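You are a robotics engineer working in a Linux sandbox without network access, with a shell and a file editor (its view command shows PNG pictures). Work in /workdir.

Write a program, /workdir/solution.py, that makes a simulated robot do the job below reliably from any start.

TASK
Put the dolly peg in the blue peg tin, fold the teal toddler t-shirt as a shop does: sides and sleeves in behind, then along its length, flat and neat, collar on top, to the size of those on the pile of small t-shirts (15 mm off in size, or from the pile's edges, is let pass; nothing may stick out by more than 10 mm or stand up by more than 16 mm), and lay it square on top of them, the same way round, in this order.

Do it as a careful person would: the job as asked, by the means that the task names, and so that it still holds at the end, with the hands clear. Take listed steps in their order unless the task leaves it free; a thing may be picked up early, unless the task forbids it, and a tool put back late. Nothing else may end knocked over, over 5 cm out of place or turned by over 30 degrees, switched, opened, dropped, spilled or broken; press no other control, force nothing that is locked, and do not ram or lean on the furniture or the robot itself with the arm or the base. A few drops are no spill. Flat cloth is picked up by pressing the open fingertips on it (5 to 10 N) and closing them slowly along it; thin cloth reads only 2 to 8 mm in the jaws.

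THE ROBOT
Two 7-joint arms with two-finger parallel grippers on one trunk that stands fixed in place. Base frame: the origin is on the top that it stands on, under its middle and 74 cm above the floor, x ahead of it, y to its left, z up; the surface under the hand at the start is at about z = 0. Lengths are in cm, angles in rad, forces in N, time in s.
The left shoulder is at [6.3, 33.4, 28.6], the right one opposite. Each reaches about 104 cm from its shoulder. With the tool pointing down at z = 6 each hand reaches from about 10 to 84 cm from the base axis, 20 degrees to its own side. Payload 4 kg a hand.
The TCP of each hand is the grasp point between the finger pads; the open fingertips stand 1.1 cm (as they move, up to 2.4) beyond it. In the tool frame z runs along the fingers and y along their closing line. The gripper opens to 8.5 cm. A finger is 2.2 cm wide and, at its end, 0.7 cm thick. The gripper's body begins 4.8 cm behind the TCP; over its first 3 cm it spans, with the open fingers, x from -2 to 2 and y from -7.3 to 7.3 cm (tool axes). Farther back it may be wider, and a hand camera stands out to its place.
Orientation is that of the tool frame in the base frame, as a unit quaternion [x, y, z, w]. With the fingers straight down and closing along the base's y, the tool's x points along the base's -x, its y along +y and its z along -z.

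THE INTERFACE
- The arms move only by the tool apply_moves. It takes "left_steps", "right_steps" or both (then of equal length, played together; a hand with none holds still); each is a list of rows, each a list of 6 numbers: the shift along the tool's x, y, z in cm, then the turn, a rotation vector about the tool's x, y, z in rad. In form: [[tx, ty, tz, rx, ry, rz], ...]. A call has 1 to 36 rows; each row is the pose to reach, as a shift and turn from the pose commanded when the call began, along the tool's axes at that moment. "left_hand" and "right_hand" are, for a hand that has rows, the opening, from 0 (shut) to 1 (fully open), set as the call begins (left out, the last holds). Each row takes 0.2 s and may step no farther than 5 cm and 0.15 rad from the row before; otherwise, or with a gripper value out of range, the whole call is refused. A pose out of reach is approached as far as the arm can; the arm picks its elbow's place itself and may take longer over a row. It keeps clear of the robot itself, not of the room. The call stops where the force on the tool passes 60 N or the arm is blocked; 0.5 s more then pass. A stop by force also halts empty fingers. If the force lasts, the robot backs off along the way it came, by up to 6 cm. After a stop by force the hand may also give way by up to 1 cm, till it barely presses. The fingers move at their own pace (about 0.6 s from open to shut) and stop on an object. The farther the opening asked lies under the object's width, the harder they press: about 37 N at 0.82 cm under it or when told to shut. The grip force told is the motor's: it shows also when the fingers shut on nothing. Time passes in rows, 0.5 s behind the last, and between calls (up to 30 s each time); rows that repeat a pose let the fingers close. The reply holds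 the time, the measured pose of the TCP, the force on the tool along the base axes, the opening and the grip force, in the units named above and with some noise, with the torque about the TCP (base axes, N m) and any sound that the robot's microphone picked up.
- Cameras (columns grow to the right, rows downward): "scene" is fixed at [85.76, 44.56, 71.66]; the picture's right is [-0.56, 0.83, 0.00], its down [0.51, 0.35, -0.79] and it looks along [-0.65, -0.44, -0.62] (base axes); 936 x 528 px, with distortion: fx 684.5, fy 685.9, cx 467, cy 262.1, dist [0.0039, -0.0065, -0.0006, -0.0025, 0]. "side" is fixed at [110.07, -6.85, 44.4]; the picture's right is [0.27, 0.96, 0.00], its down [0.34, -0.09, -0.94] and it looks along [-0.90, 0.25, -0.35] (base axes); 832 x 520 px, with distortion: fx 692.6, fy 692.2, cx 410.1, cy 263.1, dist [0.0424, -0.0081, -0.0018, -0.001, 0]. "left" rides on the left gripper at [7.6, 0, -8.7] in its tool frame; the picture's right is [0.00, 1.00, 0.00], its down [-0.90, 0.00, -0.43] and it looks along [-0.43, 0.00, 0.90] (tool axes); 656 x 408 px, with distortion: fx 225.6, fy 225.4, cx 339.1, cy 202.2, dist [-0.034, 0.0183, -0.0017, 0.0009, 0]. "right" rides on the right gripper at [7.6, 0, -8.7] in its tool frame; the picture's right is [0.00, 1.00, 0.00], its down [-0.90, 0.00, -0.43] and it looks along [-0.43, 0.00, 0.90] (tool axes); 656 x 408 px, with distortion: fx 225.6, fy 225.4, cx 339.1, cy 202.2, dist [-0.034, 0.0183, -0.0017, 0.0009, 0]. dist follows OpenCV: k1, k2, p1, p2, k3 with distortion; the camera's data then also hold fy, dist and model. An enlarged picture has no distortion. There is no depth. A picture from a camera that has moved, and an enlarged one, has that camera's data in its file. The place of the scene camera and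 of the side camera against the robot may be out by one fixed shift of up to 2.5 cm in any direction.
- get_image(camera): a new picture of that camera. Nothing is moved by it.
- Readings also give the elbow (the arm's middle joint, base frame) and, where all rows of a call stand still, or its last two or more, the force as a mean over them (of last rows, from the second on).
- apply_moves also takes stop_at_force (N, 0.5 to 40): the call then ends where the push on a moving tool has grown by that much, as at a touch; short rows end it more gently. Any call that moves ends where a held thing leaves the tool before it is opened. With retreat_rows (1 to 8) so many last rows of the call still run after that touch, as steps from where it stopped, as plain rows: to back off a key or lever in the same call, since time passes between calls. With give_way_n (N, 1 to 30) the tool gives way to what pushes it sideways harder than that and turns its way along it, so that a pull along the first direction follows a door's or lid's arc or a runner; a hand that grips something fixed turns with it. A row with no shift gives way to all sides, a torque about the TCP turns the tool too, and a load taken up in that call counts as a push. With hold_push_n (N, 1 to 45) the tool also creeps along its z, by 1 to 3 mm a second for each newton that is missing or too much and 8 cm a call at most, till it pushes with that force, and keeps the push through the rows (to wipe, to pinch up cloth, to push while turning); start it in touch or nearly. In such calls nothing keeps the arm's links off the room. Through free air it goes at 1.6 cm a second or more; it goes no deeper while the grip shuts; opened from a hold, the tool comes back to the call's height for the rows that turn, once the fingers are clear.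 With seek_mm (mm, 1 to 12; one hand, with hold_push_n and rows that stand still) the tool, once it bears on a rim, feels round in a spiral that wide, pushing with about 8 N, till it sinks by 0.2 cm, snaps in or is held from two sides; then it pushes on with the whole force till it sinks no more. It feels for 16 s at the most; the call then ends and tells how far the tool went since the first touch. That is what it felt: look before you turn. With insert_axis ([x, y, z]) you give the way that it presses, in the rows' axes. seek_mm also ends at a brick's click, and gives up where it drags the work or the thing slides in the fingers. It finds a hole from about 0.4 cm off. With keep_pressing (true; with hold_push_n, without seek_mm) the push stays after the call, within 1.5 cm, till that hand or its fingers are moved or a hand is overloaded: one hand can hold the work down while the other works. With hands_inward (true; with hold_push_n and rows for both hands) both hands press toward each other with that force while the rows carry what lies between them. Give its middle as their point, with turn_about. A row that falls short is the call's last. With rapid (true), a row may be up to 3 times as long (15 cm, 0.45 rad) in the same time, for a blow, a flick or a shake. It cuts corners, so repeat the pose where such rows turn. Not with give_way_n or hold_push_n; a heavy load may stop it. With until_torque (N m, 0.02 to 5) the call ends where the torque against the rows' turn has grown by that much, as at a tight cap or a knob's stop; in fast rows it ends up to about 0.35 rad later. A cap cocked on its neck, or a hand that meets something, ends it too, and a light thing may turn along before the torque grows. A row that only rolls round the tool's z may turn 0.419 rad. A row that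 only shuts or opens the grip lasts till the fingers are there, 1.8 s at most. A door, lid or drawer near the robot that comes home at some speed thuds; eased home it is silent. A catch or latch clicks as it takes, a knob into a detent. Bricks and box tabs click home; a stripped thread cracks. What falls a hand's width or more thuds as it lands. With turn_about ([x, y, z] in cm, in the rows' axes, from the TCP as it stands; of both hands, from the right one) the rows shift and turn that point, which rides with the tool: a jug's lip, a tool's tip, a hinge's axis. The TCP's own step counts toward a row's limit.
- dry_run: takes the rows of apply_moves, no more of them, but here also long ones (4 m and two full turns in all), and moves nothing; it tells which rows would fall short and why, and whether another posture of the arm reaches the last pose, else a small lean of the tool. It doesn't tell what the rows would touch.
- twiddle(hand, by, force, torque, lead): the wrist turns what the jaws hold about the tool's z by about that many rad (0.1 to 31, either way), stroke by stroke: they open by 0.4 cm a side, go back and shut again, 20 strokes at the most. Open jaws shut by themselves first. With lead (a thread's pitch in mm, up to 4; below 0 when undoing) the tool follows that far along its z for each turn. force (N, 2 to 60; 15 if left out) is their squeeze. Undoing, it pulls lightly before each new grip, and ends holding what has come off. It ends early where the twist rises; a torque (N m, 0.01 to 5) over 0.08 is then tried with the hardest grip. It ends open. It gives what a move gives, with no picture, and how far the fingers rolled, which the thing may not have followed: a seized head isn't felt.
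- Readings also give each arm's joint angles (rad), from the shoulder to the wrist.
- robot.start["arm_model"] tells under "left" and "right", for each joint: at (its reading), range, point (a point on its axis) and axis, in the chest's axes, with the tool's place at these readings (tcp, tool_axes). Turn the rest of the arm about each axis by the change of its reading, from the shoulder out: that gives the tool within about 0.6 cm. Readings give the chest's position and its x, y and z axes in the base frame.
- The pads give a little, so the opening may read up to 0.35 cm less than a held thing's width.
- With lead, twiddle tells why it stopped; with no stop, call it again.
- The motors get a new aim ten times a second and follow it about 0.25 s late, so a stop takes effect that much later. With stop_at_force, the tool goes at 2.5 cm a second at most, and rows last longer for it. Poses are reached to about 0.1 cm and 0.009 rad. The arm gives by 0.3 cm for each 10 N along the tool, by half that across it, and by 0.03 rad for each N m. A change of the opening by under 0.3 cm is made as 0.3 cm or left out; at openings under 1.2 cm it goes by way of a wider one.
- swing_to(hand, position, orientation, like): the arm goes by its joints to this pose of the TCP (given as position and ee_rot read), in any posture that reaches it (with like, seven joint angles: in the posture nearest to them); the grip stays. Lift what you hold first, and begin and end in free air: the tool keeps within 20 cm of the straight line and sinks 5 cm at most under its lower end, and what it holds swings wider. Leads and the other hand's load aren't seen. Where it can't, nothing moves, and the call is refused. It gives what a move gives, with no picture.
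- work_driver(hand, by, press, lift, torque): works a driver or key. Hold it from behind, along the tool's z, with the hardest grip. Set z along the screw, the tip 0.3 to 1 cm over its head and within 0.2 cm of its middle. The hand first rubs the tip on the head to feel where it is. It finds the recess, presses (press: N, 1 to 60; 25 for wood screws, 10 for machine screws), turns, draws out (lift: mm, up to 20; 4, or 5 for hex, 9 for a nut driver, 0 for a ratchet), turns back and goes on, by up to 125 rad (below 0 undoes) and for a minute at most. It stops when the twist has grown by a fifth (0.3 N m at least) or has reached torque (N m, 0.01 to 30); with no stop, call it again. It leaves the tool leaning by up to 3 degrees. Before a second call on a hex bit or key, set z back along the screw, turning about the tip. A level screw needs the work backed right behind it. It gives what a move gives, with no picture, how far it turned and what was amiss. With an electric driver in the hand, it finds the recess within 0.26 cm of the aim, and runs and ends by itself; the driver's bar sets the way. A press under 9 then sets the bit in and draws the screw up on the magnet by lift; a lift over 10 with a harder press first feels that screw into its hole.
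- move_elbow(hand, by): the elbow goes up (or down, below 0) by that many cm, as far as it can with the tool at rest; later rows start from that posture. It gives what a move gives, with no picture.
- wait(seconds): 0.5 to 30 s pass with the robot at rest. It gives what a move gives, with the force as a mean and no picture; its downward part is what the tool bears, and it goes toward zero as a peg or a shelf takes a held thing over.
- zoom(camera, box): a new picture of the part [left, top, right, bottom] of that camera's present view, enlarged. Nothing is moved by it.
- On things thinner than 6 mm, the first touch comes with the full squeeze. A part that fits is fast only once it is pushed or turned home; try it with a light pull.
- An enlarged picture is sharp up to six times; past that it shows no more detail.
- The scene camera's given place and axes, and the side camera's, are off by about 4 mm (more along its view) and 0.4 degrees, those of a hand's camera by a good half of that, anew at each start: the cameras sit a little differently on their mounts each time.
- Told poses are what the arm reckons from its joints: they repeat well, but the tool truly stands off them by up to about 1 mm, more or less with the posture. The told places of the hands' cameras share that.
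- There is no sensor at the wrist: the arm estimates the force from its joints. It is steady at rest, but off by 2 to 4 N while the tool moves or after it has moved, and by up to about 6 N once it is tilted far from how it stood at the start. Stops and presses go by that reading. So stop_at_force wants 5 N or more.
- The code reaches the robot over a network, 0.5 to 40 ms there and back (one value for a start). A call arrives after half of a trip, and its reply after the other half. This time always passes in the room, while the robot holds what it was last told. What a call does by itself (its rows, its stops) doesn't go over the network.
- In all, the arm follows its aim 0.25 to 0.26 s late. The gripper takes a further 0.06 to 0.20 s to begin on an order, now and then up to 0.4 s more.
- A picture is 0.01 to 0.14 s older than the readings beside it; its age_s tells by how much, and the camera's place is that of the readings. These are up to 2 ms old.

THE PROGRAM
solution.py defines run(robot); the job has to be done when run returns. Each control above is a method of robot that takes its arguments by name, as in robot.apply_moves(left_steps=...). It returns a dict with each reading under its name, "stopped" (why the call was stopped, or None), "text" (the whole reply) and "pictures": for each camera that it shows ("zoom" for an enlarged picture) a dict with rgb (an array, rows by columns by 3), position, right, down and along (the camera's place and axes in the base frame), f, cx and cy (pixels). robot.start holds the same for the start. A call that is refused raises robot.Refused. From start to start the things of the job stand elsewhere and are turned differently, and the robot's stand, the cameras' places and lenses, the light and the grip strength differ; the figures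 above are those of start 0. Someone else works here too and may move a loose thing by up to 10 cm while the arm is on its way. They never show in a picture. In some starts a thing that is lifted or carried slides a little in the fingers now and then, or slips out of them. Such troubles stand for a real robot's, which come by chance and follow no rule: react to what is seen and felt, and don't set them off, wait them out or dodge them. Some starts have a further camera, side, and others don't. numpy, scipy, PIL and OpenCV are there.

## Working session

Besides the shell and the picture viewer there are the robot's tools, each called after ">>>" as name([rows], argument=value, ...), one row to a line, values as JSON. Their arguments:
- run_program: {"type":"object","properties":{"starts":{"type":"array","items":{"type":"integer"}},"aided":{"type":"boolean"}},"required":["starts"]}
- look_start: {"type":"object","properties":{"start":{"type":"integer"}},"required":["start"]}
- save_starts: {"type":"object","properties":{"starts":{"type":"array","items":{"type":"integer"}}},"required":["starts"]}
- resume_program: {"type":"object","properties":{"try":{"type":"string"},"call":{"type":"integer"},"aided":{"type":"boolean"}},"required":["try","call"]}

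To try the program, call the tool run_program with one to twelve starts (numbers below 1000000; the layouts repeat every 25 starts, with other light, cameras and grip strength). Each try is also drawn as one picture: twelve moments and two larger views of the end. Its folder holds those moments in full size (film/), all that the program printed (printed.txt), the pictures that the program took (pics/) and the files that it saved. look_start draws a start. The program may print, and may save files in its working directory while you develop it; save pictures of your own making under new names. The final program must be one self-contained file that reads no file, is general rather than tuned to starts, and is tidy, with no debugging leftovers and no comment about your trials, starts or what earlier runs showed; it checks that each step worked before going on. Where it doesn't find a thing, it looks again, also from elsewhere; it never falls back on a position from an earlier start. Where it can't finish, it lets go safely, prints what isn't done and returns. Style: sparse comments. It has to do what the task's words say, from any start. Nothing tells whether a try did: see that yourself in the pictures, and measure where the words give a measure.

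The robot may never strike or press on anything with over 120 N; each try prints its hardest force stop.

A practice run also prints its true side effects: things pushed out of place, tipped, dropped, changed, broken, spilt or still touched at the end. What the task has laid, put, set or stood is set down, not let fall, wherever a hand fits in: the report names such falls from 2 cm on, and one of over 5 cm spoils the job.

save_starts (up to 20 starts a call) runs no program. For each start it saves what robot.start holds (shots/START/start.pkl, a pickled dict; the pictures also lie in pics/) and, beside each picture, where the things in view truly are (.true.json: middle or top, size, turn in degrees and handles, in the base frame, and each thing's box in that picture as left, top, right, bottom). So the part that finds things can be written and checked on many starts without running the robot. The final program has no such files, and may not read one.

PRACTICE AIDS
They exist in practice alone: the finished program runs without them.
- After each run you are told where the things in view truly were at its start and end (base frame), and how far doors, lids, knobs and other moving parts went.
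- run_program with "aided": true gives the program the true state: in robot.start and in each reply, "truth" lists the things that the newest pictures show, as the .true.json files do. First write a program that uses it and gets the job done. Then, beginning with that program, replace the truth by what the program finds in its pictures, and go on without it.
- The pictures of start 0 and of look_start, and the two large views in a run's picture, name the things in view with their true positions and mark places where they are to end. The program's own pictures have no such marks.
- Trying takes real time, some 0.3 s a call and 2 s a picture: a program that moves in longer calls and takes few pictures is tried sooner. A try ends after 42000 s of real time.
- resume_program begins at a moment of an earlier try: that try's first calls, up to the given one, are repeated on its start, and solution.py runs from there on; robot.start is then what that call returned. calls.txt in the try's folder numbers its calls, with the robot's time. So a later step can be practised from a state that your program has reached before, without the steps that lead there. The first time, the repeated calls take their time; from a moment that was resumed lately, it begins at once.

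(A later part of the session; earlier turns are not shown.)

```bash
cd /workdir && cat dev/pick.py; cat dev/seq.sh; cat dev/stat.py; ls runs | sed 's/_start.*//' | uniq -c | tail -12; ls runs/03*/top*_{packet,stacked,pressed}.jpg | sed 's/runs.//' | tr '\n' ' '
```

```text
import sys,glob,cv2,numpy as np,re
# pick.py RUN width cols  start:n,start:n,... | stage
run=sys.argv[1]; w=int(sys.argv[2]); k=int(sys.argv[3]); fs=[]
for a in sys.argv[4].split(','):
    if ':' in a:
        s,n=a.split(':'); fs+=glob.glob(f'/workdir/runs/{run}_start{s}/top{n}_*.jpg')
    else: fs+=sorted(glob.glob(f'/workdir/runs/{run}_start*/top*_{a}.jpg'),key=lambda f:[int(x) for x in re.findall(r'\d+',f)])
ims=[]
for f in fs:
    im=cv2.resize(cv2.imread(f),(w,w),interpolation=cv2.INTER_AREA); t=re.search(r'start(\d+)',f).group(1)+' '+f.split('/top')[1][:-4]
    cv2.putText(im,t,(3,w-6),0,.5,(0,0,0),3); cv2.putText(im,t,(3,w-6),0,.5,(0,255,255),1); ims.append(im)
while len(ims)%k: ims.append(ims[0]*0)
cv2.imwrite('/workdir/v/s.jpg',np.vstack([np.hstack(ims[i:i+k]) for i in range(0,len(ims),k)]),[1,90])
cd /workdir; for d in $(ls -d runs/$1_start* | sort -t t -k3 -n); do echo -n "${d##*start}: "; grep -E "^MOVE|NO ROUTE|pinch False|carry False|^end|Error" $d/log.txt | sed -E 's/.*pinch False.*/(p!)/; s/.*carry False.*/(c!)/; s/MOVE //; s/ +NO ROUTE.*/NR/' | tr '\n' ' '; tail -1 $d/printed.txt | cut -c1-60; done
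import sys,glob,re,ast,numpy as np
run=sys.argv[1]; mode=sys.argv[2] if len(sys.argv)>2 else 'pm'
for d in sorted(glob.glob(f'/workdir/runs/{run}_start*'),key=lambda d:int(d.split('start')[1])):
    L=open(d+'/log.txt').read().split('\n'); print(d.split('start')[1],L[0][8:].replace("'",''))
    P=[];M=[];mv='';st=''
    for i,l in enumerate(L):
        if l.startswith('MOVE'): mv=l[5:]
        m=re.search(r' pinch (True|False) (\{.*?\})',l)
        if m and mv not in('kite','hung','cuffs'):
            q=ast.literal_eval(m.group(2)); w=dict(zip(('left','right'),re.findall(r' w([\d.]+) ',l))); F=dict(zip(('left','right'),re.findall(r'F\[[^\]]*, ([-\d.]+)\]',l)))
            P.append(f"{mv[:3]}{'' if m.group(1)=='True' else '!'}"+'/'.join(f"{w[s]}" +(f"(l{np.hypot(*q[s][4:]):.2f} F{float(F[s]):.0f})" if 'F' in mode else '') for s in q))
        m=re.search(r'SEE \d+ (\w+)',l)
        if m:
            st=m.group(1); blk='\n'.join(L[i:i+6]); top=re.search(r'top ([\d.]+)',blk); top=top.group(1) if top else ''
            sz=re.search(r'size (\[.*?\]) ragged ([\d.]+)',blk); lie=re.search(r'crease ([-\d.]+) ([-\d.]+) misfit ([\d.]+)',blk)
            if st=='side': M.append(f'side {(float(lie.group(1))+90)%180-90:.0f}° {lie.group(2)} m{lie.group(3)} t{top}')
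            if st in('strip','packet','stacked'): M.append(f'{st} {sz.group(1)} r{sz.group(2)} t{top}')
            if st=='stacked':
                c=np.array(ast.literal_eval(re.search(r'vs pile (\[\[.*\]\])',blk).group(1))); M[-1]+=f' off {c.mean(0).round(1).tolist()} max {np.abs(c).max()}'
        if 'thickness' in l: M.append('H'+re.sub(r' +(thickness|median) ','/',l))
    M=[m for i,m in enumerate(M) if i==0 or m!=M[i-1]]
    if 'p' in mode: print('   ',' '.join(P))
    if 'm' in mode: print('   ',' | '.join(M).replace(', ',','))
      1 026
     12 027
      1 028
     12 029
     12 030
      1 031
      1 032
      1 033
      1 034
     12 035
     12 036
      1 cams337.pkl
030_start454/top10_stacked.jpg 030_start454/top8_packet.jpg 030_start454/top9_stacked.jpg 030_start456/top10_stacked.jpg 030_start456/top8_packet.jpg 030_start456/top9_stacked.jpg 030_start461/top10_stacked.jpg 030_start461/top8_packet.jpg 030_start461/top9_stacked.jpg 030_start470/top10_stacked.jpg 030_start470/top8_packet.jpg 030_start470/top9_stacked.jpg 031_start454/top1_stacked.jpg 031_start454/top2_stacked.jpg 031_start454/top3_stacked.jpg 032_start454/top1_stacked.jpg 033_start454/top1_stacked.jpg 034_start454/top1_stacked.jpg 035_start475/top13_packet.jpg 035_start475/top14_stacked.jpg 035_start475/top15_pressed.jpg 035_start476/top9_packet.jpg 035_start479/top11_packet.jpg 035_start486/top11_packet.jpg 035_start486/top12_stacked.jpg 035_start491/top19_packet.jpg 
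```

```bash
cd /workdir && python3 dev/stat.py 030 m | cut -c1-420; python3 dev/stat.py 035 m | cut -c1-520; sh dev/seq.sh 035; python3 - <<'E'
import glob,cv2,numpy as np,re
fs=['030_start454/top8_packet','030_start456/top8_packet','030_start461/top8_packet','030_start470/top8_packet','030_start454/top9_stacked','030_start456/top9_stacked','030_start461/top9_stacked','030_start470/top9_stacked','035_start475/top13_packet','035_start476/top9_packet','035_start479/top11_packet','035_start491/top19_packet','035_start475/top14_stacked','035_start475/top15_pressed','035_start486/top11_packet','035_start486/top12_stacked']
ims=[]
for f in fs:
    im=cv2.resize(cv2.imread('/workdir/runs/'+f+'.jpg'),(330,330),interpolation=cv2.INTER_AREA); t=f[9:]
    cv2.putText(im,t,(3,324),0,.5,(0,0,0),3); cv2.putText(im,t,(3,324),0,.5,(0,255,255),1); ims.append(im)
cv2.imwrite('/workdir/v/s.jpg',np.vstack([np.hstack(ims[i:i+4]) for i in range(0,16,4)]),[1,90])
E
```

```text
450 None
    
451 None
    
452 None
    
453 None
    
454 None
    side 4° 6.9 m0.29 t4.2 | strip [16.9,39.4] r1.2 t3.3 | packet [17.4,19.6] r0.5 t4.4 | stacked [17.7,20.4] r0.3 t7.7 off [-0.4,0.6] max 1.5 | H/3.9/2.8 | H/3.3/2.3 | H/3.1/2.3 | H/3.0/2.2 | stacked [17.6,20.9] r0.4 t6.8 off [-1.9,-0.8] max 2.1
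455 None
    side -1° 8.5 m0.33 t2.8 | side 1° 8.7 m0.45 t2.8 | strip [17.3,38.8] r0.3 t3.1
456 None
    side 1° 8.6 m0.28 t2.3 | strip [16.8,38.7] r0.5 t3.4 | packet [17.2,19.0] r0.1 t3.3 | stacked [16.5,19.0] r0.5 t8.5 off [-0.3,1.1] max 1.5 | H/4.1/2.5 | H/3.6/2.0 | H/3.1/1.8 | H/2.7/1.8 | stacked [16.5,20.8] r0.6 t7.0 off [-1.8,-0.4] max 2.7
457 None
    
460 None
    side -2° 7.3 m0.34 t3.0 | side -0° 7.4 m0.42 t2.9 | strip [16.6,38.4] r0.5 t3.3
461 None
    side 3° 8.4 m0.19 t2.2 | strip [17.2,38.7] r0.9 t3.5 | packet [17.7,19.4] r0.2 t3.5 | stacked [18.7,19.4] r0.6 t8.9 off [-0.4,1.5] max 1.8 | H/4.6/2.8 | H/4.8/2.1 | H/3.2/1.9 | H/3.0/1.8 | stacked [18.5,18.1] r1.0 t6.9 off [1.7,-3.4] max 5.0
467 None
    
470 None
    side -0° 6.9 m0.47 t5.4 | strip [18.6,38.3] r0.9 t4.6 | packet [19.6,19.2] r0.4 t4.7 | stacked [20.0,20.3] r1.0 t7.8 off [-0.1,1.0] max 1.5 | H/3.4/2.4 | H/2.6/1.7 | H/2.4/1.7 | stacked [19.7,20.9] r1.0 t6.5 off [-2.3,0.8] max 3.5
475 None
    side 1° 9.1 m0.45 t2.7 | strip [17.6,39.1] r1.0 t3.3 | side 0° 8.7 m0.26 t3.9 | strip [17.3,39.0] r0.2 t3.7 | packet [17.6,19.8] r0.4 t3.6 | stacked [17.1,19.0] r0.5 t8.4 off [-0.2,1.0] max 1.7 | H/4.3/2.7 | H/3.3/2.2 | H/3.1/2.0 | H/2.8/1.9
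476 None
    side -0° 8.2 m0.22 t2.1 | strip [18.1,38.7] r0.6 t2.3 | packet [18.5,19.9] r0.3 t3.7 | side -1° 9.5 m0.41 t2.5 | strip [16.7,38.4] r0.6 t2.9
478 None
    side 4° 9.0 m0.38 t2.2 | strip [16.6,39.8] r0.5 t3.0
479 None
    side -1° 9.4 m0.39 t2.3 | side 2° 8.3 m0.25 t2.5 | strip [17.9,39.2] r0.4 t3.3 | packet [18.5,21.0] r0.3 t3.7 | side 5° 8.1 m0.64 t3.4
480 None
    side -1° 8.5 m0.59 t5.4 | side -1° 8.5 m0.70 t5.3
482 None
    
485 None
    side 4° 8.0 m0.61 t3.2 | side 3° 8.2 m0.62 t4.0 | side 4° 7.9 m0.76 t3.1
486 None
    side -2° 9.1 m0.37 t2.7 | strip [17.3,38.6] r0.4 t3.4 | packet [17.6,19.4] r0.4 t3.2 | stacked [18.7,18.3] r0.8 t9.4 off [-0.2,-0.6] max 1.9 | side -1° 8.5 m0.33 t2.1 | strip [17.7,39.1] r0.3 t2.8
491 None
    side -0° 8.5 m0.51 t2.4 | side -0° 8.8 m0.26 t4.3 | strip [17.4,38.9] r0.5 t4.7 | packet [17.9,20.3] r0.3 t3.3
492 None
    side 3° 7.9 m0.34 t2.5 | strip [17.5,38.5] r1.1 t3.8
495 None
    
497 None
    side -1° 8.5 m0.82 t2.9 | side 2° 8.7 m0.24 t2.0 | strip [16.6,38.2] r0.8 t3.9
475: kite hung cuffs open open side strip open side strip packet stacked end 2810 The peg is in the tin and the t-shirt lies folded on the pil
476: kite hung cuffs open side strip packet kite hung cuffs open open side (c!) side strip NR kite kite hung end 3403 Not finished (dev limit): the t-shirt is not neatly folded o
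478: kite hung open side NR open NR kite hung cuffs open open open side (c!) side strip cuffs kite hung cuffs open open end 3900 Not finished (dev limit): the t-shirt is not neatly folded o
479: kite kite hung cuffs open side NR side strip packet kite kite hung open side NR open open side kite hung end 3681 Not finished (dev limit): the t-shirt is not neatly folded o
480: kite kite hung cuffs (c!) kite hung cuffs open open side kite hung open side kite open side (c!) kite end 3723 Not finished (dev limit): the t-shirt is not neatly folded o
482: end 179 Not finished (the tin is not found): the t-shirt is not neat
485: kite hung cuffs open open side kite hung open open cuffs open open side open side kite hung end 3819 Not finished (dev limit): the t-shirt is not neatly folded o
486: kite NR kite hung kite hung open open side strip packet stacked kite hung kite hung cuffs open side strip end 3410 Not finished (dev limit): the t-shirt is not neatly folded o
491: kite hung cuffs open open side open cuffs open side (c!) NR kite hung cuffs open side strip packet kite end 3667 Not finished (dev limit): the t-shirt is not neatly folded o
492: kite hung cuffs open open (c!) cuffs open open open side strip open kite kite hung kite hung cuffs end 3627 Not finished (dev limit): the t-shirt is not neatly folded o
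495: end 185 Not finished (the tin is not found): the t-shirt is not neat
497: kite hung cuffs open open side kite kite hung cuffs open open side strip NR kite hung cuffs open end 3555 Not finished (dev limit): the t-shirt is not neatly folded o
```

View /workdir/v/s.jpg

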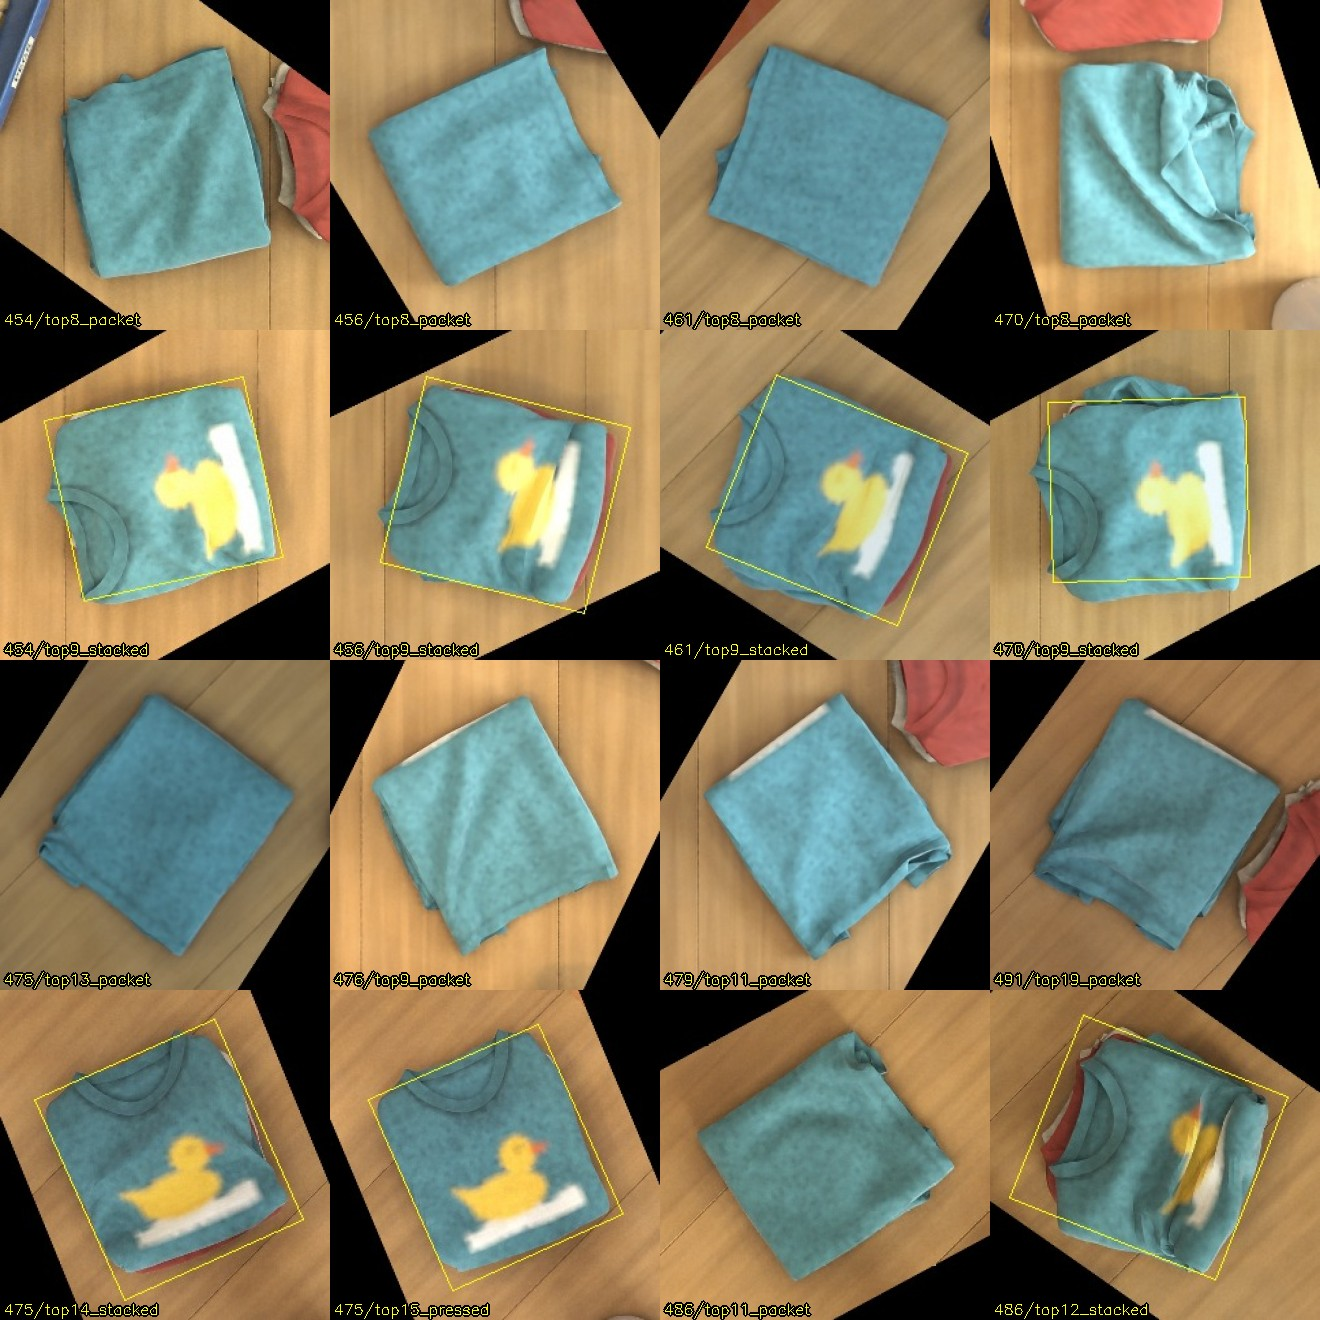

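```bash
cd /workdir && grep -H -E "NO ROUTE|GO CUT" -A0 runs/035_start*/log.txt runs/036_start*/log.txt | sed 's/runs.//; s/.log.txt//' | cut -c1-230; grep -h -A2 "GO CUT" runs/035_start*/log.txt runs/036_start*/log.txt | grep -v "tee \|GO CUT\|^--" | cut -c1-330
```

```text
035_start475:[   74r  50.4s]    GO CUT STOP  | l [43.6, 11.6, 3.3] w1.41 g20.0 F[-0.4, -0.3, 2.0] | r [45.9, -50.9, 28.4] w8.52 g0.0 F[0.7, 0.7, -1.8]
--
035_start475:[  119r  94.0s]    GO CUT STOP  | l [-2.6, -16.5, 4.9] w0.27 g16.3 F[-0.9, 1.8, 0.7] | r [45.9, -50.9, 28.3] w8.52 g0.0 F[2.3, 0.6, -1.1]
--
035_start475:[ 2392r 497.9s]    GO CUT STOP  | l [44.1, 15.5, 4.4] w0.27 g16.5 F[-2.4, -0.3, 1.5] | r [46.0, -50.9, 28.3] w3.03 g0.0 F[1.5, 0.7, -1.8]
--
035_start476:[   71r  49.0s]    GO CUT STOP  | l [46.3, 21.5, 3.1] w1.4 g18.8 F[2.1, -2.1, 0.5] | r [46.0, -50.9, 28.3] w8.5 g0.1 F[-0.6, -0.9, 1.1]
--
035_start476:[ 2606r 576.2s]    GO CUT  | l [51.3, 11.4, 6.4] w0.27 g22.5 F[2.7, 2.3, 1.3] | r [28.8, -0.0, 10.0] w0.27 g22.6 F[-1.7, -2.8, 0.1]
--
035_start476:[ 2618r 577.2s]    GO CUT  | l [51.4, 11.5, 6.4] w0.27 g23.3 F[1.6, -0.9, 0.9] | r [28.8, -0.2, 9.8] w0.27 g22.7 F[-0.5, -1.9, -1.4]
--
035_start476:   NO ROUTE packet 0.3 L:body14 key 8 of 9 [[7.0, 10.4, 5.4, 2.2, 0.4, -0.0], [13.9, -1.3, 5.4, 2.1, 0.4, 0.2]]
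--
035_start478:[   77r  50.8s]    GO CUT STOP  | l [49.3, 13.1, 3.3] w1.39 g18.9 F[-0.7, 0.4, 0.6] | r [45.8, -51.1, 28.4] w8.51 g0.1 F[1.7, 1.4, 1.6]
--
035_start478:[  122r  96.3s]    GO CUT STOP  | l [9.9, 51.6, 4.7] w0.26 g24.7 F[-1.4, 1.4, 0.2] | r [45.8, -51.1, 28.4] w8.51 g0.1 F[2.0, 0.9, 1.8]
--
035_start478:   NO ROUTE (refused)
--
035_start478:   NO ROUTE (refused)
--
035_start478:[ 2460r 547.5s]    GO CUT  | l [26.7, 17.0, 5.8] w0.2 g29.0 F[0.1, 0.1, -1.3] | r [51.2, 9.7, 3.3] w0.23 g28.5 F[-0.9, -0.5, 1.0]
--
035_start479:[   70r  48.9s]    GO CUT STOP  | l [52.1, 24.6, 3.1] w1.4 g25.8 F[-1.4, 0.8, 1.0] | r [46.1, -51.0, 28.4] w8.5 g0.1 F[2.8, -0.3, 1.4]
--
035_start479:[  108r  87.5s]    GO CUT STOP  | l [62.8, -4.5, 5.1] w0.27 g40.2 F[-1.2, 0.5, 0.5] | r [46.1, -51.0, 28.4] w8.5 g0.2 F[2.1, 0.3, 1.2]
--
035_start479:   NO ROUTE strip 0.3 L:near key 7 of 9 [[31.6, 33.1, 1.4, 2.1, 0.4, 0.7], [28.4, 7.7, 1.4, 5.2, 0.6, 0.2]]
--
035_start479:   NO ROUTE (refused)
--
035_start480:[   76r  50.5s]    GO CUT STOP  | l [46.0, 51.1, 28.5] w8.51 g0.1 F[1.1, -0.6, -0.7] | r [46.3, -4.5, 3.0] w1.41 g21.4 F[0.7, 0.6, 2.1]
--
035_start480:[  988r 238.1s]    GO CUT  | l [53.2, 4.3, 7.5] w0.33 g7.8 F[-0.5, -1.5, 0.1] | r [33.1, -13.7, 5.7] w0.3 g9.3 F[0.6, -0.1, 0.0]
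--
035_start480:[ 1001r 238.8s]    GO CUT  | l [53.3, 4.3, 7.5] w0.33 g8.1 F[-1.0, -1.0, 0.8] | r [33.3, -13.7, 5.8] w0.3 g9.3 F[1.1, 0.0, 0.4]
--
035_start480:[ 1017r 241.5s]    GO CUT  | l [53.3, 4.5, 14.5] w3.0 g0.0 F[0.3, -0.2, -1.0] | r [33.2, -13.7, 14.8] w3.0 g0.0 F[1.1, -0.4, 0.7]
--
035_start480:[ 3540r 705.5s]    GO CUT  | l [30.5, 9.2, 7.5] w0.15 g37.1 F[1.1, -0.8, 0.7] | r [52.8, -3.2, 4.8] w0.22 g37.1 F[0.9, 2.4, 3.0]
--
035_start482:[   74r  50.9s]    GO CUT STOP  | l [43.7, 9.1, 3.2] w1.39 g19.9 F[0.3, 0.0, 2.1] | r [46.0, -51.0, 28.4] w8.52 g0.1 F[-0.5, 0.0, 0.2]
--
035_start485:[   71r  48.8s]    GO CUT STOP  | l [46.1, 50.9, 28.5] w8.51 g0.0 F[0.3, -0.2, -0.1] | r [49.4, 3.9, 3.2] w1.41 g19.6 F[-0.9, 1.3, 0.3]
--
035_start485:[  117r  95.0s]    GO CUT STOP  | l [46.0, 50.9, 28.5] w8.51 g0.0 F[0.2, -0.6, 0.6] | r [20.8, 40.7, 5.0] w0.29 g26.5 F[-1.9, 0.1, 1.2]
--
035_start486:[   76r  50.3s]    GO CUT STOP  | l [46.0, 51.0, 28.4] w8.51 g0.1 F[-0.3, -1.3, -0.2] | r [50.5, -20.1, 3.0] w1.4 g17.4 F[-0.5, 1.0, 0.9]
--
035_start486:   NO ROUTE (refused)
--
035_start491:[   72r  51.0s]    GO CUT STOP  | l [52.5, 8.7, 3.0] w1.41 g17.4 F[-0.9, -0.8, -1.4] | r [46.0, -50.9, 28.3] w8.52 g0.0 F[0.1, -0.2, 0.4]
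--
035_start491:[  116r  96.3s]    GO CUT STOP  | l [11.2, 50.2, 4.4] w0.27 g37.4 F[0.9, 1.3, 2.3] | r [46.0, -50.9, 28.3] w8.52 g0.0 F[-1.1, -0.3, -0.9]
--
035_start491:[ 1269r 304.4s]    GO CUT STOP  | l [27.6, 40.7, 14.3] w3.03 g0.0 F[-0.3, 1.0, -0.8] | r [4.6, 22.1, 14.2] w8.52 g0.0 F[-2.5, -0.8, 1.0]
--
035_start491:[ 2314r 546.1s]    GO CUT  | l [32.2, 17.4, 18.1] w0.15 g41.9 F[-0.7, -0.6, -1.2] | r [48.3, -3.2, 20.2] w0.24 g42.1 F[-1.0, -1.8, -1.3]
--
035_start491:[ 2323r 546.9s]    GO CUT  | l [32.1, 17.5, 17.9] w0.15 g41.9 F[-0.7, -1.5, -0.2] | r [48.5, -3.2, 20.1] w0.24 g41.3 F[-1.5, -1.7, -1.4]
--
035_start491:   NO ROUTE cuffs 1.6 R:room16 key 1 of 15 [[36.4, 21.2, 0.0, 4.2, -0.0, -0.0], [16.7, -8.0, 0.0, 7.2, 0.1, 0.0]]
--
035_start492:[   72r  50.0s]    GO CUT STOP  | l [46.1, 50.9, 28.3] w8.53 g0.1 F[-0.9, -1.1, -2.4] | r [41.0, 2.3, 3.1] w1.4 g21.8 F[0.7, -1.1, 1.7]
--
035_start492:[ 1070r 271.4s]    GO CUT  | l [27.8, 12.3, 14.8] w0.28 g21.8 F[-1.0, 0.5, -0.3] | r [45.1, -7.2, 17.1] w0.15 g21.9 F[-0.1, -1.8, 1.3]
--
035_start492:[ 1081r 272.5s]    GO CUT  | l [27.9, 12.4, 14.8] w0.28 g22.4 F[-1.3, -0.3, 0.1] | r [45.0, -7.3, 17.1] w0.15 g21.9 F[0.8, -1.4, 0.9]
--
035_start495:[   78r  51.9s]    GO CUT STOP  | l [42.5, 18.6, 3.1] w1.4 g24.7 F[0.5, 0.2, 1.9] | r [46.0, -50.9, 28.3] w8.51 g0.0 F[0.2, 0.3, 0.3]
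--
035_start497:[   75r  49.7s]    GO CUT STOP  | l [46.0, 51.0, 28.4] w8.51 g0.0 F[0.5, -1.1, 2.3] | r [48.6, -28.4, 3.1] w1.39 g18.8 F[-1.5, 0.4, 0.1]
--
035_start497:   NO ROUTE packet 1.6 L:room16 key 1 of 9 [[46.5, -18.6, 0.0, 0.2, -0.4, -0.2], [32.9, -19.3, 0.0, 3.3, 0.2, -0.1]]
--
036_start509:[   68r  49.0s]    GO CUT STOP  | l [46.1, 51.0, 28.4] w8.5 g0.0 F[0.0, 0.5, 0.1] | r [53.7, -18.5, 3.1] w1.4 g20.7 F[0.4, -2.2, 0.9]
--
036_start509:   NO ROUTE open 1.3 R:room16 key 1 of 15 [[15.7, 6.0, 0.0, 2.2, 0.0, -0.0], [29.8, -14.7, 0.0, 2.2, -0.1, 0.1]]
--
036_start509:   NO ROUTE open 1.3 R:room16 key 1 of 15 [[15.7, 6.0, 0.0, 2.2, 0.0, -0.0], [29.8, -14.7, 0.0, 5.3, -0.1, 0.1]]
--
036_start509:   NO ROUTE open 1.5 R:room16 key 1 of 15 [[14.4, 5.0, 0.0, 2.2, -0.0, 0.0], [30.1, -16.4, 0.0, 5.3, -0.1, 0.1]]
--
036_start509:   NO ROUTE open 1.5 R:room16 key 1 of 15 [[14.4, 5.0, 0.0, 2.2, 0.0, -0.0], [30.1, -16.4, 0.0, 2.2, -0.1, 0.1]]
--
036_start521:[   67r  50.3s]    GO CUT STOP  | l [46.0, 51.1, 28.5] w8.51 g0.1 F[1.6, -1.8, 0.2] | r [53.2, -25.3, 3.1] w1.39 g20.8 F[-0.8, -0.2, 1.1]
--
036_start522:[   73r  49.9s]    GO CUT STOP  | l [46.0, 51.0, 28.3] w8.51 g0.1 F[0.4, -1.3, -0.8] | r [48.9, -27.9, 3.1] w1.41 g18.1 F[-0.4, -1.7, 1.2]
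--
036_start534:[   64r  47.1s]    GO CUT STOP  | l [46.0, 51.0, 28.5] w8.52 g0.1 F[0.1, -2.1, 2.1] | r [54.2, -18.8, 3.0] w1.4 g27.1 F[0.5, 0.9, 1.5]
--
036_start546:[   71r  50.8s]    GO CUT STOP  | l [46.0, 50.9, 28.3] w8.52 g0.0 F[-1.5, -1.7, 0.9] | r [53.0, -25.5, 3.4] w1.4 g16.8 F[-1.0, 0.1, 1.0]
--
036_start546:   NO ROUTE open 1.8 R:room16 key 1 of 15 [[16.9, -1.8, 0.0, 2.5, 0.0, -0.0], [36.5, -17.8, 0.0, 5.6, 0.0, -0.1]]
--
036_start546:   NO ROUTE open 1.8 R:room16 key 1 of 15 [[16.9, -1.8, 0.0, -0.7, 0.0, -0.0], [36.5, -17.8, 0.0, 5.6, 0.0, -0.1]]
[   75r  52.4s] peg move True  | l [43.5, 11.6, 12.3] w2.61 g0.0 F[-1.1, -0.5, 0.0] | r [45.9, -50.9, 28.4] w8.52 g0.0 F[0.8, 0.8, -1.8]
[  119r  94.0s] tin down {'name': 'blue peg tin', 'centre': [1.1, -17.9, 1.8], 'size': [15.0, 8.0, 3.5], 'yaw': -127.0, 'tilt': 0, 'foot_top_z': [0.0, 3.5]} STOP  | l [-2.6, -16.5, 4.9] w0.27 g16.3 F[-0.9, 1.8, 0.7] | r [45.9, -50.9, 28.3] w8.52 g0.0 F[2.3, 0.6, -1.1]
[ 2392r 497.9s] tin down {'name': 'blue peg tin', 'centre': [43.3, 11.8, 1.8], 'size': [15.0, 8.0, 3.5], 'yaw': 166.0, 'tilt': 0, 'foot_top_z': [0.0, 3.5]} STOP  | l [44.1, 15.5, 4.4] w0.27 g16.5 F[-2.4, -0.3, 1.5] | r [46.0, -50.9, 28.3] w3.03 g0.0 F[1.5, 0.7, -1.8]
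[   73r  51.2s] peg move True  | l [46.3, 21.5, 12.1] w2.61 g0.0 F[2.9, 0.1, -1.8] | r [46.0, -50.9, 28.3] w8.5 g0.1 F[-0.6, -0.9, 1.2]
        left hand out of reach, approached as far as the arm can: row 9 (row 9: joint 3, 7 at its end (1 is at the shoulder); short by 0.3 cm and 0.017 rad)
        left hand out of reach, approached as far as the arm can: row 2 (row 2: joint 3, 7 at its end (1 is at the shoulder); short by 0.4 cm and 0.035 rad)
[   78r  52.8s] peg move True  | l [49.3, 13.1, 12.3] w2.61 g0.1 F[1.3, 0.2, -1.1] | r [45.8, -51.1, 28.4] w8.51 g0.0 F[1.8, 1.5, 1.5]
[  122r  96.3s] tin down {'name': 'blue peg tin', 'centre': [6.0, 52.6, 1.8], 'size': [15.0, 8.0, 3.5], 'yaw': -116.0, 'tilt': 0, 'foot_top_z': [0.0, 3.5]} STOP  | l [9.9, 51.6, 4.7] w0.26 g24.7 F[-1.4, 1.4, 0.2] | r [45.8, -51.1, 28.4] w8.51 g0.1 F[2.0, 0.9, 1.8]
        left hand out of reach, approached as far as the arm can: row 18 (row 18: the arm would meet the robot's body; short by 3.0 cm and 0.035 rad) / the left forearm leant on something, up to 10 N
[   72r  50.9s] peg move True  | l [52.1, 24.7, 12.1] w2.61 g0.1 F[-1.2, -1.5, -0.3] | r [46.1, -51.0, 28.4] w8.5 g0.1 F[2.8, -0.3, 1.5]
[  108r  87.5s] tin down {'name': 'blue peg tin', 'centre': [58.9, -3.4, 1.8], 'size': [15.0, 8.0, 3.5], 'yaw': -89.0, 'tilt': 0, 'foot_top_z': [0.0, 3.5]} STOP  | l [62.8, -4.5, 5.1] w0.27 g40.2 F[-1.2, 0.5, 0.5] | r [46.1, -51.0, 28.4] w8.5 g0.2 F[2.1, 0.3, 1.2]
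[   78r  52.8s] peg move True  | l [46.0, 51.0, 28.5] w8.51 g0.1 F[1.1, -0.6, -0.6] | r [46.3, -4.5, 12.0] w2.59 g0.0 F[0.4, 0.4, -1.5]
        left hand out of reach, approached as far as the arm can: row 1 (row 1: joint 1 at its end (1 is at the shoulder); short by 2.8 cm and 0.0 rad)
        left hand out of reach, approached as far as the arm can: row 1 (row 1: joint 1 at its end (1 is at the shoulder); short by 2.7 cm and 0.0 rad)
        left hand out of reach, approached as far as the arm can: row 3 (row 3: joint 1 at its end (1 is at the shoulder); short by 2.0 cm and 0.0 rad)
        left hand out of reach, approached as far as the arm can: row 13 (row 13: the arm would meet the robot's body; short by 1.5 cm and 0.035 rad)
[   75r  53.0s] peg move True  | l [43.7, 9.1, 12.3] w2.59 g0.0 F[-0.5, 0.4, 0.3] | r [46.0, -51.0, 28.4] w8.52 g0.0 F[-0.8, 0.0, 0.2]
[   73r  51.1s] peg move True  | l [46.1, 50.9, 28.5] w8.51 g0.0 F[0.3, -0.1, -0.3] | r [49.3, 3.8, 12.2] w2.59 g0.1 F[-0.6, 0.5, -0.7]
[  117r  95.0s] tin down {'name': 'blue peg tin', 'centre': [17.5, 38.7, 1.8], 'size': [15.0, 8.0, 3.5], 'yaw': -56.0, 'tilt': 0, 'foot_top_z': [0.0, 3.5]} STOP  | l [46.0, 50.9, 28.5] w8.51 g0.0 F[0.2, -0.6, 0.6] | r [20.8, 40.7, 5.0] w0.29 g26.5 F[-1.9, 0.1, 1.2]
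[   78r  52.5s] peg move True  | l [46.0, 51.0, 28.4] w8.51 g0.1 F[-0.4, -1.3, -0.3] | r [50.5, -20.0, 12.1] w2.6 g0.0 F[0.9, 0.8, -0.1]
[   74r  53.0s] peg move True  | l [52.4, 8.7, 12.1] w2.61 g0.1 F[0.9, -0.7, -2.2] | r [46.0, -50.9, 28.3] w8.52 g0.0 F[-0.2, -0.5, 0.5]
[  116r  96.3s] tin down {'name': 'blue peg tin', 'centre': [7.8, 52.1, 1.8], 'size': [15.0, 8.0, 3.5], 'yaw': -130.0, 'tilt': 0, 'foot_top_z': [0.0, 3.5]} STOP  | l [11.2, 50.2, 4.4] w0.27 g37.4 F[0.9, 1.3, 2.3] | r [46.0, -50.9, 28.3] w8.52 g0.0 F[-1.1, -0.3, -0.9]
        stops so far: 1 / stopped in row 6 (left hand): the arm was blocked (arm near the other arm); the commanded pose is now the measured one
        right hand out of reach, approached as far as the arm can: row 5 (row 5: joint 1 at its end (1 is at the shoulder); short by 3.6 cm and 0.0 rad) / stops so far: 1
        right hand out of reach, approached as far as the arm can: row 1 (row 1: joint 1 at its end (1 is at the shoulder); short by 3.4 cm and 0.0 rad) / stops so far: 1
[   73r  52.5s] peg move True  | l [46.1, 50.9, 28.3] w8.53 g0.0 F[-0.9, -1.2, -2.3] | r [41.0, 2.3, 12.1] w2.6 g0.0 F[1.9, -0.8, 0.7]
        right hand out of reach, approached as far as the arm can: row 4 (row 4: joint 1 at its end (1 is at the shoulder); short by 3.4 cm and 0.017 rad)
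        right hand out of reach, approached as far as the arm can: row 2 (row 2: joint 1 at its end (1 is at the shoulder); short by 3.5 cm and 0.017 rad)
[   80r  54.9s] peg move True  | l [42.5, 18.6, 12.1] w2.6 g0.1 F[0.9, 0.8, -1.6] | r [46.0, -50.9, 28.3] w8.51 g0.1 F[0.2, 0.3, 0.2]
[   76r  52.0s] peg move True  | l [46.0, 51.0, 28.4] w8.51 g0.1 F[0.5, -1.1, 2.3] | r [48.5, -28.4, 12.1] w2.61 g0.1 F[-1.6, -1.2, -0.2]
[   70r  51.2s] peg move True  | l [46.1, 51.0, 28.4] w8.5 g0.2 F[0.2, 0.5, 0.1] | r [53.6, -18.6, 12.1] w2.59 g0.0 F[0.5, -1.4, -1.0]
[   68r  52.5s] peg move True  | l [46.0, 51.1, 28.5] w8.51 g0.0 F[1.5, -1.6, 0.1] | r [53.2, -25.3, 12.1] w2.61 g0.0 F[-0.9, 1.4, -0.9]
[   75r  52.0s] peg move True  | l [46.0, 51.0, 28.3] w8.51 g0.1 F[0.5, -1.3, -0.9] | r [48.8, -27.9, 12.1] w2.59 g0.1 F[-1.3, -1.2, 0.8]
[   65r  49.1s] peg move True  | l [46.0, 51.0, 28.5] w8.52 g0.1 F[0.1, -2.1, 2.2] | r [54.2, -18.9, 12.1] w2.6 g0.0 F[0.4, 2.4, -0.6]
[   74r  53.2s] peg move True  | l [46.0, 50.9, 28.3] w8.52 g0.0 F[-1.6, -1.7, 1.0] | r [53.0, -25.5, 12.4] w2.64 g0.0 F[-0.3, 0.0, 0.6]
```

```bash
cd /workdir && grep -h "CANNOT" runs/035_start*/log.txt | sed -E 's/.*CANNOT //; s/\{.*//; s/[0-9.]+/N/g; s/(N, )+N/N/g' | cut -c1-150 | sort | uniq -c | sort -rn | head -20; for d in runs/035_start*; do echo -n "${d##*start}:$(grep -c CANNOT $d/log.txt) "; done
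```

```text
     40 left hand would fall short: row N (row N: the arm would meet the other arm; short by N cm and N rad; another posture of the arm reaches the last pose)
     27 right hand would fall short: row N (row N: the arm would meet the other arm; short by N cm and N rad; no clear posture reaches the last pose from here
     13 left hand would fall short: row N (row N: the arm would meet the robot's body; short by N cm and N rad; another posture of the arm reaches the last po
     12 right hand would fall short: row N (row N: the arm would meet the robot's body; short by N cm and N rad; no clear posture reaches the last pose from h
      6 right hand would fall short: row N (row N: joint N at its end (N is at the shoulder); short by N cm and N rad; another posture of the arm reaches the 
      4 left hand would fall short: row N (row N: joint N at its end (N is at the shoulder); short by N cm and N rad; no clear posture reaches the last pose f
      3 right hand would fall short: row N (row N: the arm would meet the other arm; short by N cm and N rad; another posture of the arm reaches the last pose
      3 left hand would fall short: row N (row N: the arm would meet the other arm; short by N cm and N rad; no clear posture reaches the last pose from here;
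      2 right hand would fall short: row N (row N: the arm would meet the robot's body; short by N cm and N rad; another posture of the arm reaches the last p
      1 left hand would fall short: row N (row N: joint N at its end (N is at the shoulder); short by N cm and N rad; another posture of the arm reaches the l
475:0 476:5 478:67 479:13 480:0 482:0 485:0 486:8 491:10 492:8 495:0 497:0 
```

```bash
cd /workdir && grep -n -E "CANNOT|MOVE|NO ROUTE|swing" runs/035_start478/log.txt | sed -E 's/would fall short//; s/; short by.*rad//; s/the arm would meet//' | cut -c1-250 | awk '{k=$0; sub(/^[0-9]+:/,"",k); sub(/row [0-9, ]+ \(row [0-9]+/,"",k); if(k!=p) print; p=k}' | sed -n 5,50p;  grep -n -E "CANNOT" runs/035_start479/log.txt runs/035_start486/log.txt | sed -E 's/would fall short//; s/; short by.*rad//; s/the arm would meet//; s/runs.035_start//' | cut -c1-250 | head -24
```

```text
80:   CANNOT right hand : row 16 (row 16:  the other arm about the base axes) {'left': [31.0, 31.4, 8.0, 0.5, -0.0, -0.0], 'right': [7.8, 21.4, 8.0, 3.6, 0.0, 0.0]}
82:   CANNOT left hand : row 16 (row 16:  the other arm about the base axes) {'left': [31.0, 31.4, 8.0, 0.5, -0.0, -0.0], 'right': [7.8, 21.4, 8.0, 3.6, 0.0, 0.0]}
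83:   swing left [46.0, 51.0, 26.0, 3.6, 0.0, 0.0] True
84:   swing right [46.0, -51.0, 26.0, 2.7, 0.0, 0.0] True
85:   CANNOT right hand : row 15, 16 (row 15:  the other arm about the base axes) {'left': [31.0, 31.4, 8.0, 0.5, -0.0, -0.0], 'right': [7.8, 21.4, 8.0, 3.6, 0.0, 0.0]}
86:   CANNOT right hand : row 16 (row 16:  the robot's body about the base axes) {'left': [31.0, 31.4, 8.0, 0.5, -0.0, -0.0], 'right': [7.8, 21.4, 8.0, 3.6, 0.0, 0.0]}
87:   CANNOT left hand : row 16 (row 16:  the other arm about the base axes) {'left': [31.0, 31.4, 8.0, 0.5, -0.0, -0.0], 'right': [7.8, 21.4, 8.0, 3.6, 0.0, 0.0]}
88:   CANNOT right hand : row 15, 16 (row 15:  the other arm about the base axes) {'left': [31.0, 31.4, 8.0, 0.5, -0.0, -0.0], 'right': [7.8, 21.4, 8.0, 3.6, 0.0, 0.0]}
89:   CANNOT right hand : row 16 (row 16:  the robot's body about the base axes) {'left': [31.0, 31.4, 8.0, 0.5, -0.0, -0.0], 'right': [7.8, 21.4, 8.0, 3.6, 0.0, 0.0]}
90:   CANNOT left hand : row 16 (row 16:  the other arm about the base axes) {'left': [31.0, 31.4, 8.0, 0.5, -0.0, -0.0], 'right': [7.8, 21.4, 8.0, 3.6, 0.0, 0.0]}
91:   swing left [46.0, 51.0, 26.0, 3.6, 0.0, 0.0] True
92:   swing right [46.0, -51.0, 26.0, 2.7, 0.0, 0.0] True
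93:   CANNOT left hand : row 16 (row 16:  the other arm about the base axes) {'left': [31.0, 31.4, 8.0, 0.5, -0.0, -0.0], 'right': [7.8, 21.4, 8.0, 3.6, 0.0, 0.0]}
94:   CANNOT right hand : row 16 (row 16:  the other arm about the base axes) {'left': [31.0, 31.4, 8.0, 0.5, -0.0, -0.0], 'right': [7.8, 21.4, 8.0, 3.6, 0.0, 0.0]}
95:   CANNOT left hand : row 16 (row 16:  the other arm about the base axes) {'left': [31.0, 31.4, 8.0, 0.5, -0.0, -0.0], 'right': [7.8, 21.4, 8.0, 3.6, 0.0, 0.0]}
97:   CANNOT right hand : row 16 (row 16:  the other arm about the base axes) {'left': [31.0, 31.4, 8.0, 0.5, -0.0, -0.0], 'right': [7.8, 21.4, 8.0, 3.6, 0.0, 0.0]}
98:   CANNOT left hand : row 16 (row 16:  the other arm about the base axes) {'left': [31.0, 31.4, 8.0, 0.5, -0.0, -0.0], 'right': [7.8, 21.4, 8.0, 3.6, 0.0, 0.0]}
99:   swing left [46.0, 51.0, 26.0, 3.6, 0.0, 0.0] True
100:   swing right [46.0, -51.0, 26.0, 2.7, 0.0, 0.0] True
101:   CANNOT left hand : row 16 (row 16:  the other arm about the base axes) {'left': [31.0, 31.4, 8.0, 0.5, -0.0, -0.0], 'right': [7.8, 21.4, 8.0, 3.6, 0.0, 0.0]}
102:   CANNOT right hand : row 16 (row 16:  the other arm about the base axes) {'left': [31.0, 31.4, 8.0, 0.5, -0.0, -0.0], 'right': [7.8, 21.4, 8.0, 3.6, 0.0, 0.0]}
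103:   CANNOT left hand : row 16 (row 16:  the other arm about the base axes) {'left': [31.0, 31.4, 8.0, 0.5, -0.0, -0.0], 'right': [7.8, 21.4, 8.0, 3.6, 0.0, 0.0]}
105:   CANNOT right hand : row 16 (row 16:  the other arm about the base axes) {'left': [31.0, 31.4, 8.0, 0.5, -0.0, -0.0], 'right': [7.8, 21.4, 8.0, 3.6, 0.0, 0.0]}
106:   CANNOT left hand : row 16 (row 16:  the other arm about the base axes) {'left': [31.0, 31.4, 8.0, 0.5, -0.0, -0.0], 'right': [7.8, 21.4, 8.0, 3.6, 0.0, 0.0]}
107:   swing left [46.0, 51.0, 26.0, 3.6, 0.0, 0.0] True
108:   swing right [46.0, -51.0, 26.0, 2.7, 0.0, 0.0] True
109:   CANNOT left hand : row 16 (row 16:  the other arm about the base axes) {'left': [31.0, 31.4, 8.0, 0.5, -0.0, -0.0], 'right': [7.8, 21.4, 8.0, 3.6, 0.0, 0.0]}
110:   CANNOT right hand : row 16 (row 16:  the other arm about the base axes) {'left': [31.0, 31.4, 8.0, 0.5, -0.0, -0.0], 'right': [7.8, 21.4, 8.0, 3.6, 0.0, 0.0]}
111:   CANNOT left hand : row 16 (row 16:  the other arm about the base axes) {'left': [31.0, 31.4, 8.0, 0.5, -0.0, -0.0], 'right': [7.8, 21.4, 8.0, 3.6, 0.0, 0.0]}
113:   CANNOT right hand : row 16 (row 16:  the other arm about the base axes) {'left': [31.0, 31.4, 8.0, 0.5, -0.0, -0.0], 'right': [7.8, 21.4, 8.0, 3.6, 0.0, 0.0]}
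114:   CANNOT left hand : row 16 (row 16:  the other arm about the base axes) {'left': [31.0, 31.4, 8.0, 0.5, -0.0, -0.0], 'right': [7.8, 21.4, 8.0, 3.6, 0.0, 0.0]}
115:   swing left [46.0, 51.0, 26.0, 3.6, 0.0, 0.0] True
116:   swing right [46.0, -51.0, 26.0, 2.7, 0.0, 0.0] True
117:   CANNOT left hand : row 16 (row 16:  the other arm about the base axes) {'left': [31.0, 31.4, 8.0, 0.5, -0.0, -0.0], 'right': [7.8, 21.4, 8.0, 3.6, 0.0, 0.0]}
118:   CANNOT right hand : row 16 (row 16:  the other arm about the base axes) {'left': [31.0, 31.4, 8.0, 0.5, -0.0, -0.0], 'right': [7.8, 21.4, 8.0, 3.6, 0.0, 0.0]}
119:   CANNOT left hand : row 16 (row 16:  the other arm about the base axes) {'left': [31.0, 31.4, 8.0, 0.5, -0.0, -0.0], 'right': [7.8, 21.4, 8.0, 3.6, 0.0, 0.0]}
120:   NO ROUTE (refused)
122:MOVE open
123:   CANNOT left hand : row 16 (row 16:  the other arm about the base axes) {'left': [31.0, 31.4, 8.0, 0.5, -0.0, -0.0], 'right': [7.8, 21.4, 8.0, 3.6, 0.0, 0.0]}
124:   CANNOT right hand : row 16 (row 16:  the other arm about the base axes) {'left': [31.0, 31.4, 8.0, 0.5, -0.0, -0.0], 'right': [7.8, 21.4, 8.0, 3.6, 0.0, 0.0]}
125:   CANNOT left hand : row 16 (row 16:  the other arm about the base axes) {'left': [31.0, 31.4, 8.0, 0.5, -0.0, -0.0], 'right': [7.8, 21.4, 8.0, 3.6, 0.0, 0.0]}
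126:   swing left [46.0, 51.0, 26.0, 3.6, 0.0, 0.0] True
127:   swing right [46.0, -51.0, 26.0, 2.7, 0.0, 0.0] True
128:   CANNOT left hand : row 16 (row 16:  the other arm about the base axes) {'left': [31.0, 31.4, 8.0, 0.5, -0.0, -0.0], 'right': [7.8, 21.4, 8.0, 3.6, 0.0, 0.0]}
129:   CANNOT right hand : row 16 (row 16:  the other arm about the base axes) {'left': [31.0, 31.4, 8.0, 0.5, -0.0, -0.0], 'right': [7.8, 21.4, 8.0, 3.6, 0.0, 0.0]}
130:   CANNOT left hand : row 16 (row 16:  the other arm about the base axes) {'left': [31.0, 31.4, 8.0, 0.5, -0.0, -0.0], 'right': [7.8, 21.4, 8.0, 3.6, 0.0, 0.0]}
479/log.txt:125:   CANNOT right hand : row 21 (row 21:  the other arm about the base axes) {'left': [50.8, 18.1, 4.8, 4.0, 0.4, -0.6], 'right': [26.1, 9.4, 4.8, 4.0, 0.5, -0.5]}
479/log.txt:226:   CANNOT left hand : row 21 (row 21:  the other arm; another posture of the arm reaches the last pose) {'left': [50.4, 17.3, 4.8, 4.0, 0.4, -0.6], 'right': [25.4, 9.6, 4.8, 4.0, 0.5, -0.4]}
479/log.txt:227:   CANNOT left hand : row 21 (row 21:  the other arm; another posture of the arm reaches the last pose) {'left': [50.4, 17.3, 4.8, 0.8, 0.4, -0.6], 'right': [25.4, 9.6, 4.8, 4.0, 0.5, -0.4]}
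479/log.txt:228:   CANNOT left hand : row 21 (row 21:  the other arm; another posture of the arm reaches the last pose) {'left': [50.2, 18.2, 4.8, 4.0, 0.4, -0.6], 'right': [25.4, 10.2, 4.8, 4.0, 0.5, -0.4]}
479/log.txt:229:   CANNOT left hand : row 18, 19, 20, 21 (row 18: joint 3, 7 at its end (1 is at the shoulder); another posture of the arm reaches the last pose) {'left': [50.2, 18.2, 4.8, 0.9, 0.4, -0.6], 'right': [25.4, 10.2, 4.8, 4.0, 0.4, -0.4]}
479/log.txt:230:   CANNOT right hand : row 21 (row 21:  the robot's body; another posture of the arm reaches the last pose) {'left': [51.4, 17.8, 4.8, 4.0, 0.4, -0.6], 'right': [26.2, 10.7, 4.8, 4.0, 0.5, -0.4]}
479/log.txt:233:   CANNOT left hand : row 8, 21 (row 8: joint 1 at its end (1 is at the shoulder) about the base axes) {'right': [14.6, 8.3, 4.8, 4.1, -0.4, 0.5], 'left': [38.7, 18.3, 4.8, 0.9, -0.4, 0.5]}
479/log.txt:234:   CANNOT left hand : row 8, 9, 18, 19, 20, 21 (row 8: joint 1 at its end (1 is at the shoulder) about the base axes) {'right': [13.7, 5.6, 4.8, 3.8, -0.3, 0.6], 'left': [39.6, 9.4, 4.8, 0.7, -0.3, 0.6]}
479/log.txt:235:   CANNOT left hand : row 8, 21 (row 8: joint 1 at its end (1 is at the shoulder) about the base axes) {'right': [14.6, 8.3, 4.8, 1.0, -0.6, 0.7], 'left': [38.7, 18.3, 4.8, 0.9, -0.4, 0.5]}
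479/log.txt:236:   CANNOT left hand : row 8, 9, 18, 19, 20, 21 (row 8: joint 1 at its end (1 is at the shoulder) about the base axes) {'right': [13.7, 5.6, 4.8, 0.9, -0.5, 0.9], 'left': [39.6, 9.4, 4.8, 0.7, -0.3, 0.6]}
479/log.txt:242:   CANNOT left hand : row 8 (row 8:  the robot's body; another posture of the arm reaches the last pose) {'left': [28.0, 33.7, 5.3, 2.4, -0.2, -0.2], 'right': [48.2, 15.6, 5.3, 5.6, -0.1, -0.1]}
479/log.txt:243:   CANNOT left hand : row 8 (row 8:  the robot's body; another posture of the arm reaches the last pose) {'left': [26.5, 34.0, 5.3, 2.4, -0.2, -0.2], 'right': [47.3, 16.5, 5.3, 5.6, -0.1, -0.1]}
479/log.txt:244:   CANNOT left hand : row 8 (row 8:  the robot's body; another posture of the arm reaches the last pose) {'left': [25.2, 33.5, 5.3, 2.5, -0.2, -0.2], 'right': [46.5, 16.7, 5.3, 5.6, -0.1, -0.1]}
486/log.txt:34:   CANNOT left hand : row 16 (row 16:  the other arm about the base axes) {'left': [5.6, -26.0, 8.0, 4.4, -0.1, -0.3], 'right': [46.0, -51.0, 26.0, 2.7, 0.0, 0.0]}
486/log.txt:35:   CANNOT left hand : row 16 (row 16:  the other arm about the base axes) {'left': [5.6, -26.0, 8.0, 4.4, -0.1, -0.3], 'right': [46.0, -51.0, 26.0, 2.7, 0.0, 0.0]}
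486/log.txt:36:   CANNOT left hand : row 16 (row 16:  the other arm about the base axes) {'left': [5.6, -26.0, 8.0, 4.4, -0.1, -0.3], 'right': [46.0, -51.0, 26.0, 2.7, 0.0, 0.0]}
486/log.txt:39:   CANNOT left hand : row 1, 2, 3, 4, 5 (row 1:  the robot's body; another posture of the arm reaches the last pose) {'left': [38.9, -28.5, 5.4, 4.9, -0.1, -0.1]}
486/log.txt:40:   CANNOT left hand : row 1, 2, 3, 4 (row 1:  the robot's body; another posture of the arm reaches the last pose) {'left': [43.1, -26.3, 5.4, 5.0, -0.1, -0.1]}
486/log.txt:41:   CANNOT left hand : row 1, 2, 3, 4 (row 1:  the robot's body; another posture of the arm reaches the last pose) {'left': [42.9, -26.9, 5.4, 5.0, -0.1, -0.1]}
486/log.txt:42:   CANNOT left hand : row 1, 2, 3, 4 (row 1:  the robot's body; another posture of the arm reaches the last pose) {'left': [39.9, -26.8, 5.4, 4.9, -0.1, -0.1]}
486/log.txt:43:   CANNOT left hand : row 1, 2, 3, 4 (row 1:  the robot's body; another posture of the arm reaches the last pose) {'left': [41.5, -26.3, 5.4, 5.0, -0.1, -0.1]}
```

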